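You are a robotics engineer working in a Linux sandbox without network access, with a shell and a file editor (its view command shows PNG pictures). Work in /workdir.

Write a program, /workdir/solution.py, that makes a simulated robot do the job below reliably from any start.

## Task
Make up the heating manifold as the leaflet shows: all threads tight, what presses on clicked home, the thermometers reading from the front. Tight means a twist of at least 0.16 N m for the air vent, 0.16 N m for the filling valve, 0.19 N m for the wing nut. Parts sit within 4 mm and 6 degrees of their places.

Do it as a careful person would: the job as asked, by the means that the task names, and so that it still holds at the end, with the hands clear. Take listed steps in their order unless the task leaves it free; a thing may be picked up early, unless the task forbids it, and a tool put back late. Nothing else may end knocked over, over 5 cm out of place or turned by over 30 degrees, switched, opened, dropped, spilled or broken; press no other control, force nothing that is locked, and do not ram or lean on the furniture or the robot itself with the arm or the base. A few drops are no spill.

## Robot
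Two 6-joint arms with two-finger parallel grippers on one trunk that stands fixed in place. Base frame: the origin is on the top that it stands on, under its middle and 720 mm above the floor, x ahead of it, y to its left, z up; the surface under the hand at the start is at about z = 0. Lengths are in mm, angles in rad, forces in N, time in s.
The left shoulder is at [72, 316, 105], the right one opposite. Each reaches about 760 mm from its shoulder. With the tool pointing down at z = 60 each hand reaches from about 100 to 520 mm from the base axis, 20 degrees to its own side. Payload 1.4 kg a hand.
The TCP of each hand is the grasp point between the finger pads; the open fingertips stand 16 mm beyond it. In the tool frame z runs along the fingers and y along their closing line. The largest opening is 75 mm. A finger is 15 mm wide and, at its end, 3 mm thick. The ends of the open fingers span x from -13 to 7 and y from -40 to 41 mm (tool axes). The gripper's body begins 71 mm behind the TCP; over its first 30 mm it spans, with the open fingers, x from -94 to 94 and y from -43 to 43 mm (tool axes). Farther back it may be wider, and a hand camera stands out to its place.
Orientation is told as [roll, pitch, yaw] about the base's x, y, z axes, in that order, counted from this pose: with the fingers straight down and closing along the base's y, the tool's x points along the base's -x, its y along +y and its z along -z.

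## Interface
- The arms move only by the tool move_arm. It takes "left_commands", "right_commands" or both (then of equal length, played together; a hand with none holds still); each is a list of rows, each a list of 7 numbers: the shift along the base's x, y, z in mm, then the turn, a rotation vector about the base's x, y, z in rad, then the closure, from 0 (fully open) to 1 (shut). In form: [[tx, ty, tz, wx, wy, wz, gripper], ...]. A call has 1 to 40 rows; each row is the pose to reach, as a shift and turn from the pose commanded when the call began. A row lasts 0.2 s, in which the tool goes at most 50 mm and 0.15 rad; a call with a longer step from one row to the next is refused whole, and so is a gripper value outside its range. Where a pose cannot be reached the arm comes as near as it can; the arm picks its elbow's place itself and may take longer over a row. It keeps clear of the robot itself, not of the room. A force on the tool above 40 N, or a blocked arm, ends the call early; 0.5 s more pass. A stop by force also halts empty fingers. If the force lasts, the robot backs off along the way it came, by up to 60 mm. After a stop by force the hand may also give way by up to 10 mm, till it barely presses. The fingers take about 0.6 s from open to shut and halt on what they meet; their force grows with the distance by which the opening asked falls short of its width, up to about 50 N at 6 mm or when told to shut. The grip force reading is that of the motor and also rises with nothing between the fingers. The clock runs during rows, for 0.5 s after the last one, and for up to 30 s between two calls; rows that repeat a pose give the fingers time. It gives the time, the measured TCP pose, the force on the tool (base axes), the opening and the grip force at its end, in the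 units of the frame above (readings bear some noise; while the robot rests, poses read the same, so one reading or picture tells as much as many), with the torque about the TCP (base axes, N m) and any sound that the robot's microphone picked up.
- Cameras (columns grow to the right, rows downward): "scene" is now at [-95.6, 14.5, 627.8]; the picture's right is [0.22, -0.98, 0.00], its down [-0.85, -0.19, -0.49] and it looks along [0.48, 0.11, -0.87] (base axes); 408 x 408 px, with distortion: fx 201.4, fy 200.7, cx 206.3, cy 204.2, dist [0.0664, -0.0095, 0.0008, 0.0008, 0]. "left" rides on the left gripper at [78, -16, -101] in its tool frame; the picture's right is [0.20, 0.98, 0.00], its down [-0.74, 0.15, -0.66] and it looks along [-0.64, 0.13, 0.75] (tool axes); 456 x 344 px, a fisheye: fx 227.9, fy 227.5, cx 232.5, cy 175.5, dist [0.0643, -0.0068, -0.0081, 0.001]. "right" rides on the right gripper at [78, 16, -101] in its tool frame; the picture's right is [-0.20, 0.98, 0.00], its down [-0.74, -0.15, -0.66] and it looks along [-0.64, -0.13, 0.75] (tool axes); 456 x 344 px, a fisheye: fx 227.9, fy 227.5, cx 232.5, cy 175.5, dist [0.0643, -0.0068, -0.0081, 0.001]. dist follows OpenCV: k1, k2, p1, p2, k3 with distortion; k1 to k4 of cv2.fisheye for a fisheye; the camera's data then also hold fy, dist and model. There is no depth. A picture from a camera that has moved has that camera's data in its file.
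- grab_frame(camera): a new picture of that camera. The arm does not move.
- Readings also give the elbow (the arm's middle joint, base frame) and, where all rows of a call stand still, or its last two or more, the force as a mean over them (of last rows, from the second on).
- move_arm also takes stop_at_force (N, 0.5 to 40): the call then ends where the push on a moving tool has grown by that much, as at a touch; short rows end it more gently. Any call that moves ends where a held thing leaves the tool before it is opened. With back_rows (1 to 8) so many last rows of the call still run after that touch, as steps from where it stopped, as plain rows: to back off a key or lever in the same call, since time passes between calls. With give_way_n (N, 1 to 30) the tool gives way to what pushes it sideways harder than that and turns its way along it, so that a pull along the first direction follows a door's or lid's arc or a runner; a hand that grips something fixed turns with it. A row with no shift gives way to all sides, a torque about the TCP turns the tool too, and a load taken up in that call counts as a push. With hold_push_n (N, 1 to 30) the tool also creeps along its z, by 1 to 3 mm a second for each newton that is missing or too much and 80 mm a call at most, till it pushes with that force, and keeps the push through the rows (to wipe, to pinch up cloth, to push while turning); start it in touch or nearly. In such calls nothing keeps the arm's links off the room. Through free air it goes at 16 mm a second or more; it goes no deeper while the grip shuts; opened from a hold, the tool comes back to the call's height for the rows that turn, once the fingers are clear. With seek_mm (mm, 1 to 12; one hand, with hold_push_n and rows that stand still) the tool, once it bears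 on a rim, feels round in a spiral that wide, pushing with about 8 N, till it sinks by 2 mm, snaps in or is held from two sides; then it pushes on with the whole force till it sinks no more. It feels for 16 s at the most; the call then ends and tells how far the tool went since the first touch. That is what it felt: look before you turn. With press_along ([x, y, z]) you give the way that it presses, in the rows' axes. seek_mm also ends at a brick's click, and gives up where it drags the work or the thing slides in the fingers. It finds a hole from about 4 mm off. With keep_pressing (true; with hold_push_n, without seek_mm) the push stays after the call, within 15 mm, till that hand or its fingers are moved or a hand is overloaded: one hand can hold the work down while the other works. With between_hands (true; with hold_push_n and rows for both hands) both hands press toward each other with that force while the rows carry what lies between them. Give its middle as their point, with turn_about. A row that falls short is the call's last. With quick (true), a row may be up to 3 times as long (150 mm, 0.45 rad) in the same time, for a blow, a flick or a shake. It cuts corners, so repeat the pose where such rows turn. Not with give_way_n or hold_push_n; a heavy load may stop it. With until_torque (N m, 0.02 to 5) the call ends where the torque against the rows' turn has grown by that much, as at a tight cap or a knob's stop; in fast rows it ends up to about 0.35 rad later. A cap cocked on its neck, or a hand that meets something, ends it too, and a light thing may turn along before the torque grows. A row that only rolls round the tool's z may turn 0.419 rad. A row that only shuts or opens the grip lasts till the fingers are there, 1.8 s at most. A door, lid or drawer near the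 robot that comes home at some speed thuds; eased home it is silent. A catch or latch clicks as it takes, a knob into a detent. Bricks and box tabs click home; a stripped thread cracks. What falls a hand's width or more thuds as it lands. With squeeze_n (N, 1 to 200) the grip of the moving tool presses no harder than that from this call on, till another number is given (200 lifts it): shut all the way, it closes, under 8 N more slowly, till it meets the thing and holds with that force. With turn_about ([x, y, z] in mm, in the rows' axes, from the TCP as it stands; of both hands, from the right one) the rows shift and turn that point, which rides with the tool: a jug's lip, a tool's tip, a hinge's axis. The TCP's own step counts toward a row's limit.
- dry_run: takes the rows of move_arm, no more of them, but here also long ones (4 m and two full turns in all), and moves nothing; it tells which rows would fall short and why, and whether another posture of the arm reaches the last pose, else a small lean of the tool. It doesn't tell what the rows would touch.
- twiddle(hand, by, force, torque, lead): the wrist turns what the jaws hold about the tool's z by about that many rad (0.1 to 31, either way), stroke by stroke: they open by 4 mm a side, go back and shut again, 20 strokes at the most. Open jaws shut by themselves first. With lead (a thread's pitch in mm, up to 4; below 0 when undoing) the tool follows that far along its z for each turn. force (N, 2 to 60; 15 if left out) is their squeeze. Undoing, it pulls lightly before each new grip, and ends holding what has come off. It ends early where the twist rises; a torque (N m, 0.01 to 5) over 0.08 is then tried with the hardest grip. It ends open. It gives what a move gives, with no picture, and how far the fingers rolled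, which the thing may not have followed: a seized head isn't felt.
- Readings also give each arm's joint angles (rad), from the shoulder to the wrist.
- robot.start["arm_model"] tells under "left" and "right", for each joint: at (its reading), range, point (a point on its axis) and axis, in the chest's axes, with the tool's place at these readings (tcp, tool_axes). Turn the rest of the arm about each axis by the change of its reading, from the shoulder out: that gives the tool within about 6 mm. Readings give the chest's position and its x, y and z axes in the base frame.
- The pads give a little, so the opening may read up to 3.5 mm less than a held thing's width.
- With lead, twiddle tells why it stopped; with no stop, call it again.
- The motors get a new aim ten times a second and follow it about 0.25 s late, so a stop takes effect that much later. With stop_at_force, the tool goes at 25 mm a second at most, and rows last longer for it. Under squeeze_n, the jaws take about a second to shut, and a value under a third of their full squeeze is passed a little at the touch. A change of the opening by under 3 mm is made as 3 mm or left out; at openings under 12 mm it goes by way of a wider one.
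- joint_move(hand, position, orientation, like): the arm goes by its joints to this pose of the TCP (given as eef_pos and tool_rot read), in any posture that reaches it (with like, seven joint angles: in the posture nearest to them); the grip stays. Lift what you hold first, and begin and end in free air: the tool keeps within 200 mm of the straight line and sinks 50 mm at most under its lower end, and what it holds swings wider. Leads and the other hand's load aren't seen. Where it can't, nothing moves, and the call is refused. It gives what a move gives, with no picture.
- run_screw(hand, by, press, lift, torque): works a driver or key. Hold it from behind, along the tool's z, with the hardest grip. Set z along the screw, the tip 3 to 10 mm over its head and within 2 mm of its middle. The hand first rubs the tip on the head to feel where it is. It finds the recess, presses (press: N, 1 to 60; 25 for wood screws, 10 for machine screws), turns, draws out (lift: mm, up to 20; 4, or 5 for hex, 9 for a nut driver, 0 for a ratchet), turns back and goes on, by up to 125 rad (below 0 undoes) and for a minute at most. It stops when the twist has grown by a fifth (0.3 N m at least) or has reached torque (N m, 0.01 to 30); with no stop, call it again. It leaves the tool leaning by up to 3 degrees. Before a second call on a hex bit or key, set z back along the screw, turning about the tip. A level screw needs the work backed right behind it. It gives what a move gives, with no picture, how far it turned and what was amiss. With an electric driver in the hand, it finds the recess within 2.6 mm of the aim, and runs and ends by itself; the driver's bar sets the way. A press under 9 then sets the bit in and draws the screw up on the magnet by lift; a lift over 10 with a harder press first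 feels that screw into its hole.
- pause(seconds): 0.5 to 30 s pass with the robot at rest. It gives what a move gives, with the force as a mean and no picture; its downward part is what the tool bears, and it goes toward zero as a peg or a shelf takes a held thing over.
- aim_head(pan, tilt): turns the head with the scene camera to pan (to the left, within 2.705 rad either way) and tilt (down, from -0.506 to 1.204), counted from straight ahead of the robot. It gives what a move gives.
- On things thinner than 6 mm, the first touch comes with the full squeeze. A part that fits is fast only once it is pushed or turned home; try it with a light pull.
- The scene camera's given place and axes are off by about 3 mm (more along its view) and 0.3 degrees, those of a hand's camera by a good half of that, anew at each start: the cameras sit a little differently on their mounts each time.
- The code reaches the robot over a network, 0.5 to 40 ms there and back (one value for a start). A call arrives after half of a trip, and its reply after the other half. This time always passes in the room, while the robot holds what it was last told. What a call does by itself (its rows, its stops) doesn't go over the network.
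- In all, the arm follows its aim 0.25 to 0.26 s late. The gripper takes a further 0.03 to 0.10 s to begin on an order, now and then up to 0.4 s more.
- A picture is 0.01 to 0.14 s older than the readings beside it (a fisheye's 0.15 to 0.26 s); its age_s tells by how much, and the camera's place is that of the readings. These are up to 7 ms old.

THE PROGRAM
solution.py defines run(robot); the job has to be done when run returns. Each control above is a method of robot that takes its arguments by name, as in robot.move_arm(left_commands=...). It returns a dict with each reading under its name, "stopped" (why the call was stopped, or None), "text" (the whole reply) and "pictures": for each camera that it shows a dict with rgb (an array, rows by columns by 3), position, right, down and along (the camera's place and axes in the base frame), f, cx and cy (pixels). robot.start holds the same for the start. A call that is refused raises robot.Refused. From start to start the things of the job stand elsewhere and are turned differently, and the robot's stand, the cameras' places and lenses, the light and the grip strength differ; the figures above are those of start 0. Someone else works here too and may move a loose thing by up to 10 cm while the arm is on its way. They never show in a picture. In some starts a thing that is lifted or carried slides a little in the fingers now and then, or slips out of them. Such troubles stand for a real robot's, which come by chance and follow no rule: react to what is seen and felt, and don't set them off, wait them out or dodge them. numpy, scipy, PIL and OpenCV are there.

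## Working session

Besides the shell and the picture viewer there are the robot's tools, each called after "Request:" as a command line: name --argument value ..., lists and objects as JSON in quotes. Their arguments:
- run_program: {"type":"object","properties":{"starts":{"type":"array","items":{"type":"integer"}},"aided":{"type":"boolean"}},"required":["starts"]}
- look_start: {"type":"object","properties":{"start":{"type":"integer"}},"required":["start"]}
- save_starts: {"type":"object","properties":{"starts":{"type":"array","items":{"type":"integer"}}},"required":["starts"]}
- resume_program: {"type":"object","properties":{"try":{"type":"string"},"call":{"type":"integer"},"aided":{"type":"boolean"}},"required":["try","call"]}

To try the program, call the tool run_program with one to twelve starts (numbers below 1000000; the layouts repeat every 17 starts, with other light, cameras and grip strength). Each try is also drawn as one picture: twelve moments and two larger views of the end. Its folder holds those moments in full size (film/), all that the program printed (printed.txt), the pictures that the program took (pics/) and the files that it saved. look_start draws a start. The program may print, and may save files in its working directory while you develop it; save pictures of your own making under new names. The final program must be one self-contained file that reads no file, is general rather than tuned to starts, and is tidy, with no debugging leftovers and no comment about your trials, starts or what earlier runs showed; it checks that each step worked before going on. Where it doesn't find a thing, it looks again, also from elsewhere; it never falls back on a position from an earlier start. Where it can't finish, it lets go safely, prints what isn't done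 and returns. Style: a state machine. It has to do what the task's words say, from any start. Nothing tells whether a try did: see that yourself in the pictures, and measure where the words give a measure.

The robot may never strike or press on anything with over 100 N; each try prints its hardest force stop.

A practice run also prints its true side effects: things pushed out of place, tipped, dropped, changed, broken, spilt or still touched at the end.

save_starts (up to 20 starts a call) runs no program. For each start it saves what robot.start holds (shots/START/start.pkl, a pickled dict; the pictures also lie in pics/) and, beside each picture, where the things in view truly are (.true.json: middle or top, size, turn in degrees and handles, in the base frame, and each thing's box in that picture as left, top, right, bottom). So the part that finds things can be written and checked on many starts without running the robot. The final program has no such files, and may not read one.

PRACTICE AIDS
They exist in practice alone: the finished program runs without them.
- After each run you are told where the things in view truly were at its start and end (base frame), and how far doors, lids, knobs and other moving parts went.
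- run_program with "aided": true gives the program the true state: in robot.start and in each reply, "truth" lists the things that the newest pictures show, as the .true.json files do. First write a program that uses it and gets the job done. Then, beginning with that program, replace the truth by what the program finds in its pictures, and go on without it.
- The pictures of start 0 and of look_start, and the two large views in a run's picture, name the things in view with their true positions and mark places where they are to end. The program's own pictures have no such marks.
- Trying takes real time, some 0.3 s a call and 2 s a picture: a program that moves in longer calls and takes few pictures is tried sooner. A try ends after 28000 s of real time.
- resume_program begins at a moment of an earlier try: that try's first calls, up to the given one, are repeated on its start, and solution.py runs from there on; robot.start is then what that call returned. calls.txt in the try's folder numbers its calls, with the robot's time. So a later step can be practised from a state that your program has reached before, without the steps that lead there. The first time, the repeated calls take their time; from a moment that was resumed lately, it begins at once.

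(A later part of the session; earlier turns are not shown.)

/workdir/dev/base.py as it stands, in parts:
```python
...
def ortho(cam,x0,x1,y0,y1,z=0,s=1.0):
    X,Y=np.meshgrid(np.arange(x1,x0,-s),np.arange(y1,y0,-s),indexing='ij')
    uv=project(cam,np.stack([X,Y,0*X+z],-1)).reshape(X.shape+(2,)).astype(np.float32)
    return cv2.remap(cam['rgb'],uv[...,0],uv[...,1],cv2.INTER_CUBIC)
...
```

Request:
run_program --starts '[0]'

```text
start 0: the program ran to its end; ended at 63 s after 53 calls; force stops 0; side effects: none; picture: runs/004_start0/film.png
truly, at the start (base frame, mm): red-ended bar middle [202.0, 432.0, 26.0], turned -78.0 degrees; blue-ended bar middle [109.0, 13.0, 26.0], turned -93.0 degrees; clamp middle [449.0, -227.0, 9.0], turned 5.0 degrees; clamp middle [505.0, -210.0, 9.0], turned -170.0 degrees; control unit middle [576.0, 375.0, 17.0], turned -169.0 degrees; wing nut middle [279.0, -251.0, 9.0], turned 54.0 degrees; wing nut middle [351.0, -192.0, 9.0], turned -136.0 degrees; flow meter middle [394.0, 242.0, 28.0], turned -68.0 degrees; flow meter middle [304.0, 242.0, 28.0], turned -82.0 degrees; flow meter middle [455.0, 278.0, 28.0], turned -86.0 degrees; flow meter middle [380.0, 436.0, 28.0], turned -64.0 degrees; actuator middle [224.0, -174.0, 20.0], turned 118.0 degrees; actuator middle [557.0, -421.0, 20.0], turned -146.0 degrees; actuator middle [324.0, -416.0, 20.0], turned 114.0 degrees; actuator middle [420.0, -413.0, 20.0], turned 158.0 degrees; red thermometer middle [521.0, 276.0, 13.0], turned -65.0 degrees
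truly, at the end (base frame, mm): red-ended bar middle [202.0, 432.0, 26.0], turned -78.0 degrees; blue-ended bar middle [109.0, 13.0, 26.0], turned -93.0 degrees; clamp middle [449.0, -227.0, 9.0], turned 5.0 degrees; clamp middle [505.0, -210.0, 9.0], turned -170.0 degrees; control unit middle [576.0, 375.0, 17.0], turned -169.0 degrees; wing nut middle [279.0, -251.0, 9.0], turned 54.0 degrees; wing nut middle [351.0, -192.0, 9.0], turned -136.0 degrees; flow meter middle [394.0, 242.0, 28.0], turned -68.0 degrees; flow meter middle [304.0, 242.0, 28.0], turned -82.0 degrees; flow meter middle [455.0, 278.0, 28.0], turned -86.0 degrees; flow meter middle [380.0, 436.0, 28.0], turned -64.0 degrees; actuator middle [224.0, -174.0, 20.0], turned 118.0 degrees; actuator middle [557.0, -421.0, 20.0], turned -146.0 degrees; actuator middle [324.0, -416.0, 20.0], turned 114.0 degrees; actuator middle [420.0, -413.0, 20.0], turned 158.0 degrees; red thermometer middle [521.0, 276.0, 13.0], turned -65.0 degrees
016] [0.2, 0.0, -1.3] None 2.30s []
left cmd [677.7 162.  224.1] [ 0.  -1.1  0. ] got [668.1, 164.5, 223.9] [0.02, -1.073, -0.039] dq [-0.004 -0.037  0.046  0.016 -0.021 -0.014] [-3.9, 0.6, -1.8] None 1.90s []
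snap 11 left 55,215
left cmd [687.   59.4 224.1] [ 0.  -1.3  0. ] got [679.7, 54.7, 236.7] [0.015, -1.299, -0.044] dq [ 0.007 -0.022 -0.012  0.035 -0.018 -0.01 ] [-0.4, 0.8, 0.9] None 0.94s []
snap 12 left 158,215
left cmd [637.7 158.4 154.9] [ 0.  -0.9  0. ] got [645.8, 157.8, 149.9] [0.026, -0.914, -0.014] dq [ 0.003  0.03  -0.022 -0.019  0.02  -0.008] [3.4, -0.5, 1.0] None 1.18s []
snap 13 left 55,135
left cmd [647.   55.8 154.9] [ 0. -1.  0.] got [646.0, 51.2, 162.6] [-0.014, -1.014, -0.014] dq [ 0.004 -0.017  0.011 -0.016 -0.018 -0.013] [-3.3, 1.5, -1.8] None 1.09s []
snap 14 left 158,135
left cmd [597.7 154.7  85.7] [ 0.  -0.9  0. ] got [595.6, 154.8, 69.5] [0.025, -0.857, 0.002] dq [ 0.006  0.037 -0.022  0.034  0.019  0.017] [2.6, -1.1, 1.1] None 1.34s []
snap 15 left 55,55
left cmd [607.   52.2  85.7] [ 0.  -0.9  0. ] got [605.1, 48.7, 95.1] [-0.02, -0.916, -0.009] dq [ 0.002 -0.029  0.022 -0.021 -0.018 -0.013] [-3.2, 1.8, -0.8] None 1.01s []
snap 16 left 158,55
left cmd [450. 100. 160.] [ 0.  -0.7 -0.5] got [459.2, 95.4, 158.5] [0.007, -0.719, -0.489] dq [ 0.006  0.023 -0.013 -0.03   0.018  0.014] [2.0, -2.1, 0.4] None 1.38s []
left cmd [440.  80. 120.] [ 0.  -0.5 -0.5] got [442.4, 81.6, 119.2] [-0.003, -0.52, -0.512] dq [-0.009 -0.012  0.025 -0.032 -0.013 -0.017] [-1.3, 0.8, -1.0] None 0.86s []
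snap 17 left plate
left cmd [500.  50. 120.] [-0.  -0.7 -0.6] got [490.2, 55.1, 119.8] [0.001, -0.672, -0.586] dq [ 0.005 -0.022  0.021  0.028  0.016  0.014] [-2.7, 2.1, -1.4] None 1.01s []
snap 18 left plate
left cmd [420. 180. 110.] [ 0.  -0.3  0. ] got [427.5, 172.2, 103.1] [-0.015, -0.304, -0.019] dq [ 0.005  0.03  -0.014 -0.026 -0.018 -0.014] [3.4, -1.5, 1.5] None 1.42s []
snap 19 left plate
left cmd [420. 180. 110.] [ 0.  -0.4 -0.9] got [418.2, 180.3, 103.4] [-0.014, -0.361, -0.878] dq [ 0.006  0.029 -0.016  0.023  0.017  0.018] [2.9, -1.0, 0.1] None 1.73s []
snap 20 left plate
left cmd [330.  50. 110.] [ 0.  -0.3 -0.7] got [331.1, 43.9, 103.1] [-0.014, -0.295, -0.721] dq [ 0.002  0.023 -0.005 -0.015 -0.019 -0.016] [1.7, -0.7, 0.3] None 1.23s []
snap 21 left plate
left cmd [400. 400. 200.] [ 0.  -0.5  0. ] got [402.9, 403.3, 187.2] [0.0, -0.473, 0.017] dq [-0.     0.028  0.014 -0.017  0.015  0.012] [0.5, 0.3, -1.6] None 1.82s []
snap 22 scene
```

```bash
cd /workdir; cat > dev/vw.py <<'EOF'
import sys;sys.path.insert(0,'/workdir/dev')
from base import *
from PIL import Image,ImageDraw
np.set_printoptions(precision=3,suppress=True,linewidth=200)
def sheet(ims,cols,out='/workdir/v/a.png',labels=None):
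    w=max(i.shape[1] for i in ims);h=max(i.shape[0] for i in ims);rows=(len(ims)+cols-1)//cols
    W=Image.new('RGB',(w*cols,h*rows));d=ImageDraw.Draw(W)
    for k,i in enumerate(ims):
        W.paste(Image.fromarray(np.ascontiguousarray(i)),((k%cols)*w,(k//cols)*h))
        if labels: d.text(((k%cols)*w+3,(k//cols)*h+2),str(labels[k]),fill=(0,255,0),stroke_width=1,stroke_fill=(0,0,0))
    W.save(out)
def up(i,s): return cv2.resize(i,None,fx=s,fy=s,interpolation=cv2.INTER_CUBIC)
EOF
python3 -c "
import sys;sys.path.insert(0,'dev')
from vw import *
L=pickle.load(open('runs/004_start0/log.pkl','rb'))
def v(i): return up(L[i][2]['rgb'][::-1,::-1][110:344,80:380].copy(),3)
sheet([v(i) for i in [11,12,1,0]],2,'v/a.png')
sheet([v(i) for i in [13,14,3,2]],2,'v/b.png')
sheet([v(i) for i in [15,16,5,4]],2,'v/c.png')
"
```

```text
(no output)
```

View /workdir/v/a.png

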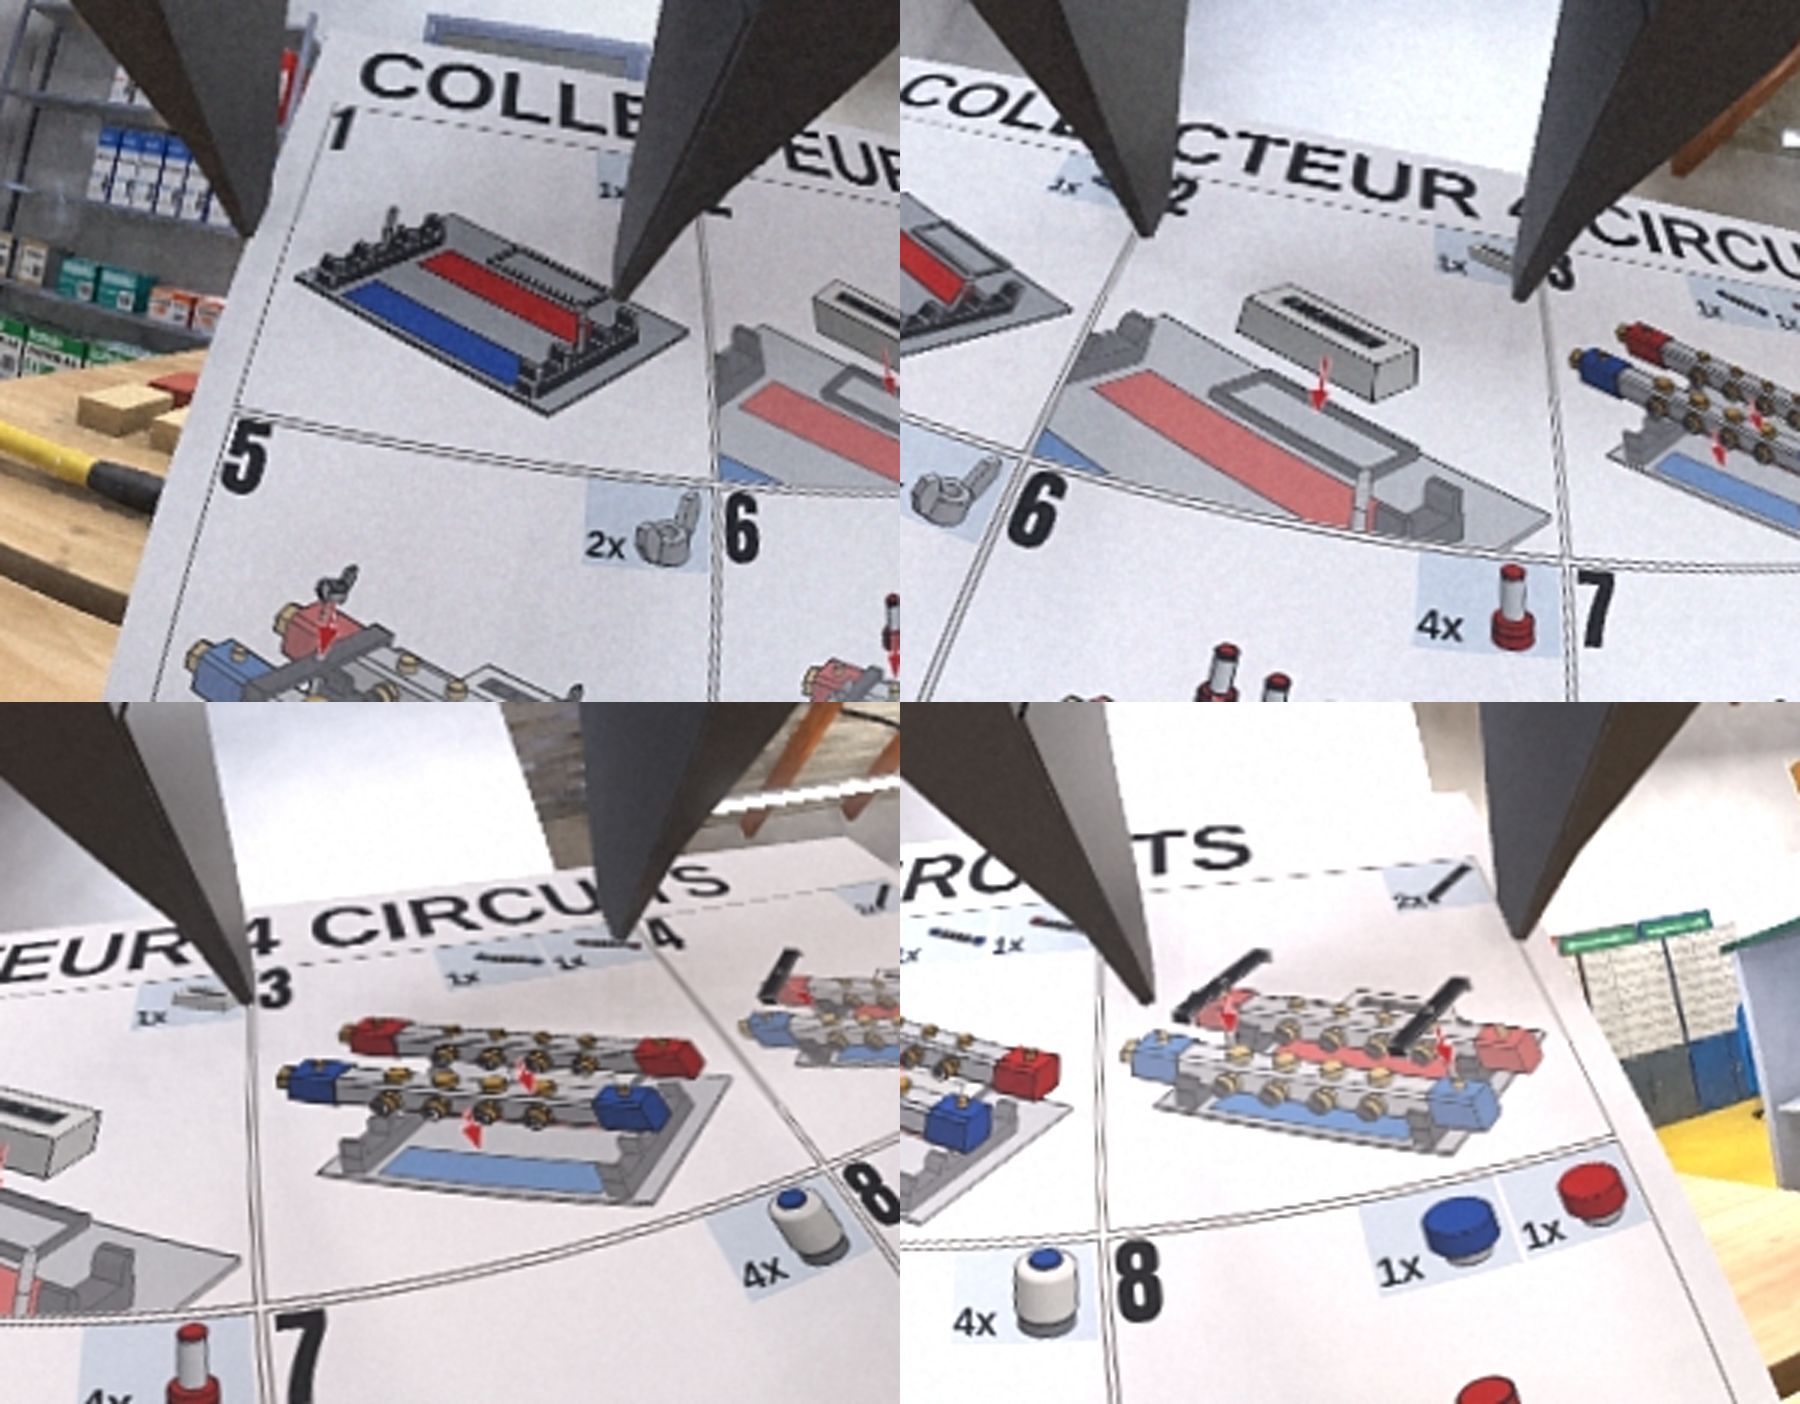

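View /workdir/v/c.png

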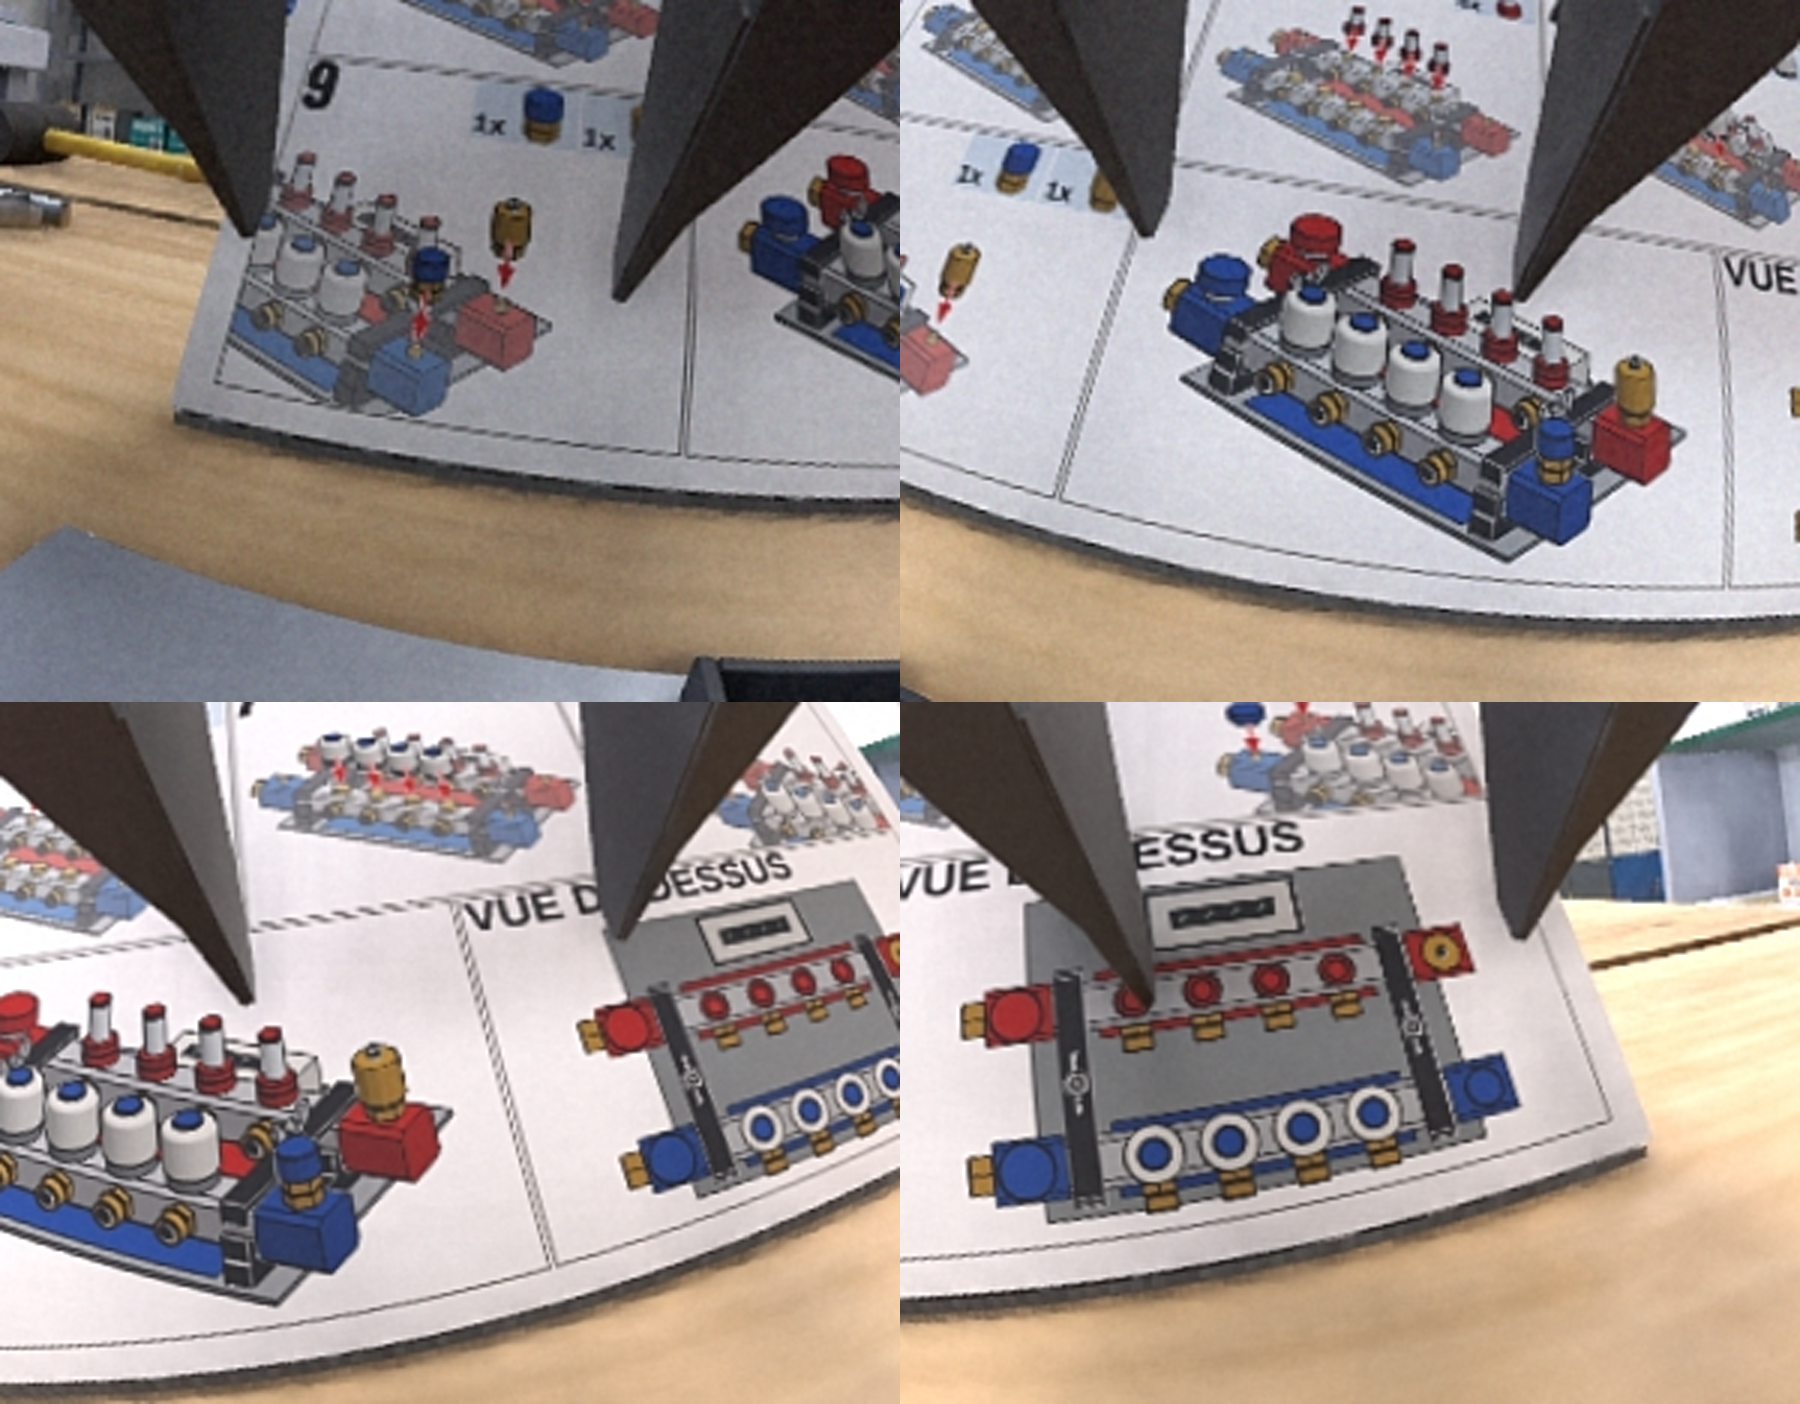

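```bash
cd /workdir; python3 -c "
import sys;sys.path.insert(0,'dev')
from vw import *
L=pickle.load(open('runs/004_start0/log.pkl','rb'))
def v(i): return up(L[i][2]['rgb'][::-1,::-1].copy(),1.4)
sheet([v(i) for i in [6,7,8,9,10,17,19,20,21]],3,'v/a.png',[6,7,8,9,10,17,19,20,21])
"
```

```text
(no output)
```

View /workdir/v/a.png

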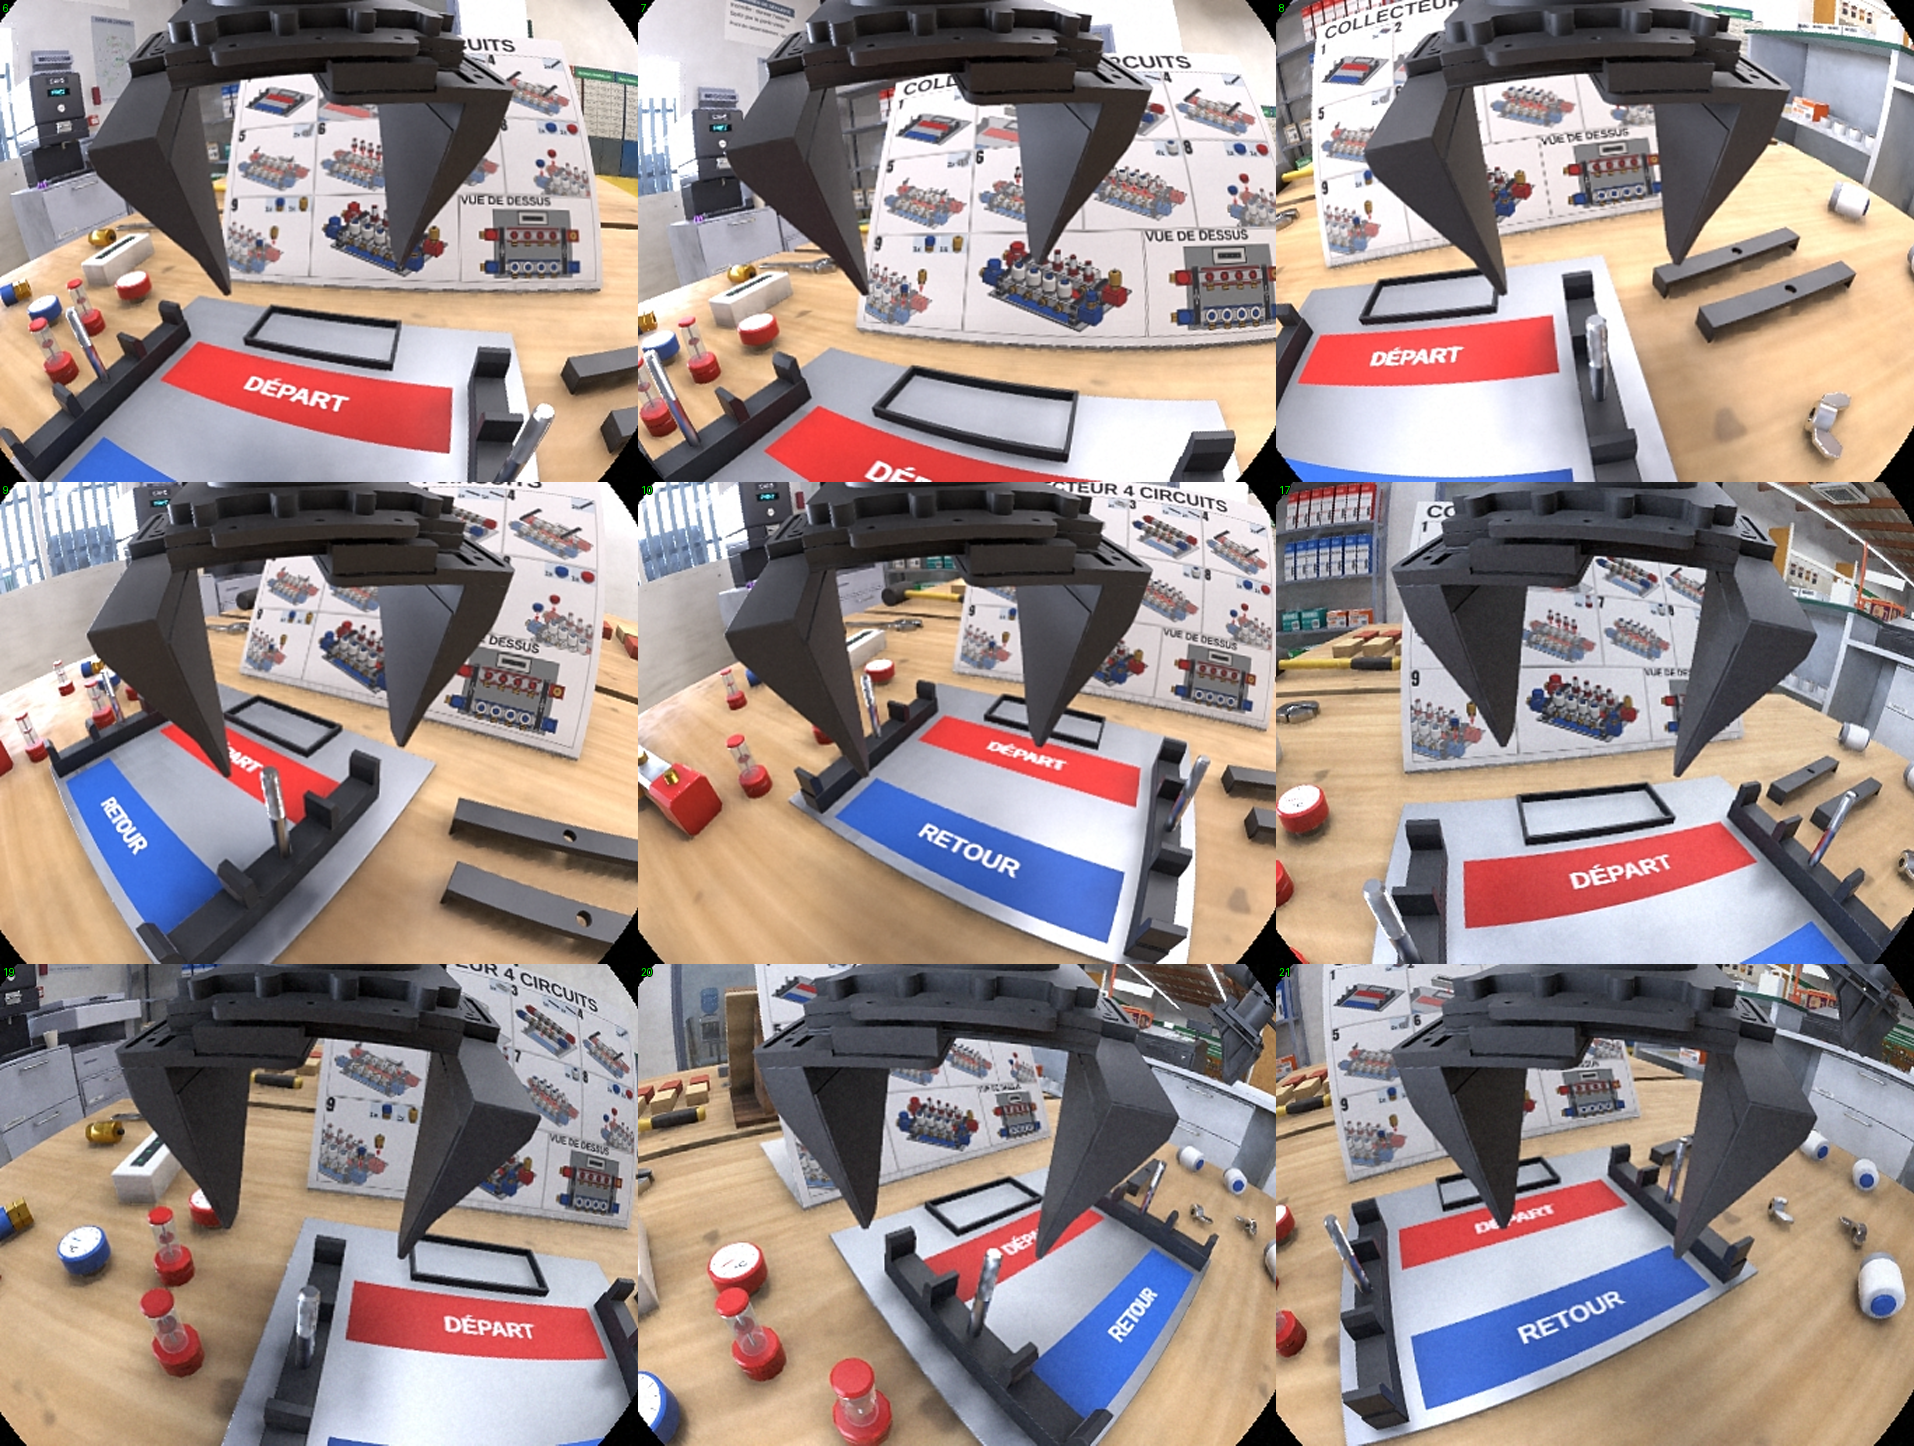

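```bash
cd /workdir
python3 -c "
import sys;sys.path.insert(0,'dev')
from vw import *
ims=[]
for st,yc in [(0,51),(4,-150),(16,-50),(11,-150)]:
    s=pickle.load(open(f'shots/{st}/start.pkl','rb'))
    o=ortho(s['pictures']['scene'],290,570,yc-180,yc+180,4,0.5).copy()
    for x in range(300,571,20): cv2.line(o,(0,(570-x)*2),(8,(570-x)*2),(0,0,0)); cv2.putText(o,str(x),(8,(570-x)*2+4),0,0.35,(0,0,0))
    for y in range(-160,161,20): cv2.line(o,((180-y)*2,0),((180-y)*2,8),(0,0,0)); cv2.putText(o,str(y),((180-y)*2-12,20),0,0.35,(0,0,0))
    ims.append(o)
sheet(ims[:2],2)
"
```

```text
(no output)
```

View /workdir/v/a.png

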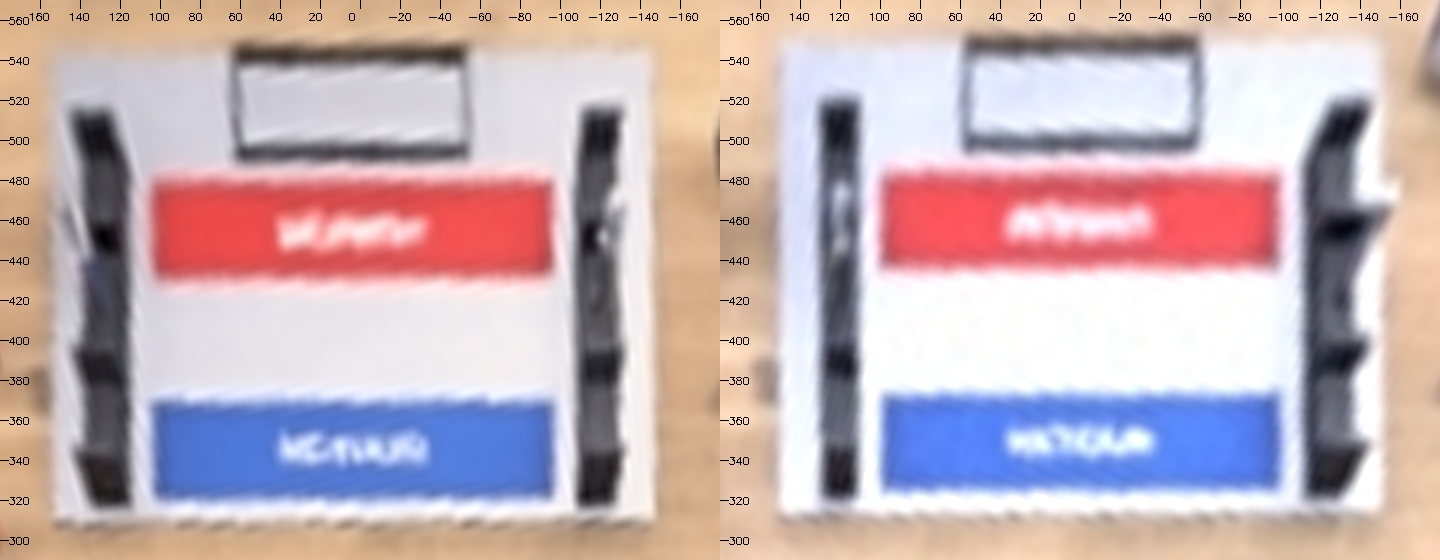

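```bash
cd /workdir; python3 -c "
import sys;sys.path.insert(0,'dev')
from vw import *
import json
for st in range(17):
    s=pickle.load(open(f'shots/{st}/start.pkl','rb'))
    row=[]
    for c in ['scene','left','right']:
        cam=s['pictures'][c];im=cam['rgb'].astype(float)
        if c=='scene':
            w=np.median(ortho(cam,30,300,-150,150,0,5).reshape(-1,3),0); g=np.median(im[370:400,190:230].reshape(-1,3),0)
            pat=im[:1,:1]
        else:
            w=np.median(im[20:130,150:330].reshape(-1,3),0); g=np.median(im[290:340,170:300].reshape(-1,3),0)
        G=im[...,1];noise=np.median(np.abs(G-cv2.blur(G,(3,3)))[30:130,150:330])*1.48
        row.append('%s w%s uv(%.2f %.2f) g%s n%.1f'%(c[0],w.astype(int),np.log(w[0]/w[1]),np.log(w[2]/w[1]),g.astype(int),noise))
    print(st,' | '.join(row))
L=pickle.load(open('runs/004_start0/log.pkl','rb'))
for l in L[:22:2]:
    im=l[2]['rgb'].astype(float);print(l[0],np.median(im[290:340,170:300].reshape(-1,3),0),im[30:-30,30:-30].mean((0,1)))
"
```

```text
0 s w[211 172 139] uv(0.20 -0.21) g[103 106 130] n6.7 | l w[171 142 113] uv(0.19 -0.23) g[54 55 61] n2.3 | r w[214 177 137] uv(0.19 -0.26) g[62 58 59] n1.2
1 s w[185 160 136] uv(0.15 -0.16) g[ 77  83 105] n3.5 | l w[162 142 121] uv(0.13 -0.16) g[52 57 66] n2.0 | r w[203 165 133] uv(0.21 -0.22) g[65 62 66] n1.5
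2 s w[176 151 137] uv(0.15 -0.10) g[ 83  89 120] n2.3 | l w[154 133 118] uv(0.15 -0.12) g[37 36 39] n1.2 | r w[161 135 116] uv(0.18 -0.15) g[33 32 35] n1.6
3 s w[232 198 171] uv(0.16 -0.15) g[111 118 149] n4.3 | l w[173 144 118] uv(0.18 -0.20) g[40 38 39] n1.2 | r w[188 154 126] uv(0.20 -0.20) g[40 36 37] n1.8
4 s w[234 198 171] uv(0.17 -0.15) g[ 99 103 131] n4.1 | l w[192 164 141] uv(0.16 -0.15) g[55 56 64] n0.8 | r w[147 123 104] uv(0.18 -0.17) g[46 46 50] n1.0
5 s w[187 165 149] uv(0.13 -0.10) g[ 87  97 134] n4.8 | l w[198 160 134] uv(0.21 -0.18) g[55 57 63] n1.0 | r w[171 152 126] uv(0.12 -0.19) g[36 35 35] n0.7
6 s w[192 164 141] uv(0.16 -0.15) g[ 86  93 122] n3.8 | l w[178 146 119] uv(0.20 -0.20) g[49 47 51] n0.8 | r w[137 117  95] uv(0.16 -0.21) g[37 37 41] n2.0
7 s w[181 159 140] uv(0.13 -0.13) g[ 81  88 117] n2.6 | l w[191 168 145] uv(0.13 -0.15) g[57 59 68] n1.2 | r w[142 124 111] uv(0.14 -0.11) g[46 47 54] n1.0
8 s w[187 158 138] uv(0.17 -0.14) g[ 84  89 114] n2.5 | l w[142 114  96] uv(0.22 -0.17) g[33 34 38] n1.0 | r w[167 144 122] uv(0.15 -0.17) g[32 32 36] n2.1
9 s w[208 172 148] uv(0.19 -0.15) g[ 93  95 124] n4.1 | l w[181 152 128] uv(0.17 -0.17) g[43 40 41] n2.0 | r w[145 119 104] uv(0.20 -0.13) g[34 31 31] n0.8
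10 s w[234 197 163] uv(0.17 -0.19) g[108 111 139] n3.5 | l w[148 117  96] uv(0.24 -0.20) g[37 35 37] n1.6 | r w[151 129 112] uv(0.16 -0.14) g[39 37 38] n1.3
11 s w[205 174 153] uv(0.16 -0.13) g[42 42 52] n2.5 | l w[195 168 147] uv(0.15 -0.13) g[50 48 53] n0.8 | r w[149 119 113] uv(0.22 -0.05) g[35 32 35] n1.5
12 s w[236 198 172] uv(0.18 -0.14) g[114 117 148] n4.3 | l w[163 136 109] uv(0.18 -0.22) g[37 35 38] n1.0 | r w[169 142 129] uv(0.17 -0.10) g[40 37 38] n1.3
13 s w[204 169 144] uv(0.19 -0.16) g[ 92  94 117] n2.5 | l w[177 155 134] uv(0.13 -0.15) g[50 52 60] n1.3 | r w[165 138 115] uv(0.18 -0.18) g[45 43 48] n1.8
14 s w[205 169 140] uv(0.19 -0.19) g[ 86  87 108] n3.9 | l w[147 119  99] uv(0.21 -0.18) g[38 37 39] n1.0 | r w[176 146 118] uv(0.19 -0.21) g[39 36 36] n0.8
15 s w[198 168 146] uv(0.16 -0.14) g[ 82  86 110] n2.8 | l w[187 161 135] uv(0.15 -0.18) g[50 51 56] n0.7 | r w[142 124 119] uv(0.14 -0.04) g[43 43 50] n1.8
16 s w[185 164 142] uv(0.12 -0.14) g[ 82  91 117] n8.4 | l w[148 127 104] uv(0.15 -0.20) g[28 27 30] n0.8 | r w[171 141 110] uv(0.19 -0.25) g[38 36 36] n1.0
right [62. 55. 51.] [180.312 174.65  173.717]
right [68. 61. 56.] [193.001 187.704 185.513]
right [57. 47. 42.] [167.292 157.024 151.67 ]
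right [46. 41. 40.] [154.609 133.603 131.896]
right [58. 53. 54.] [176.806 156.521 149.762]
right [49. 45. 42.] [147.92  131.713 131.882]
left [40. 36. 35.] [153.127 151.044 158.342]
left [43. 38. 40.] [155.412 152.883 159.329]
left [39. 33. 34.] [143.146 139.247 144.228]
left [58. 58. 65.] [152.962 146.01  147.937]
left [66. 69. 78.] [139.386 127.898 129.046]
```

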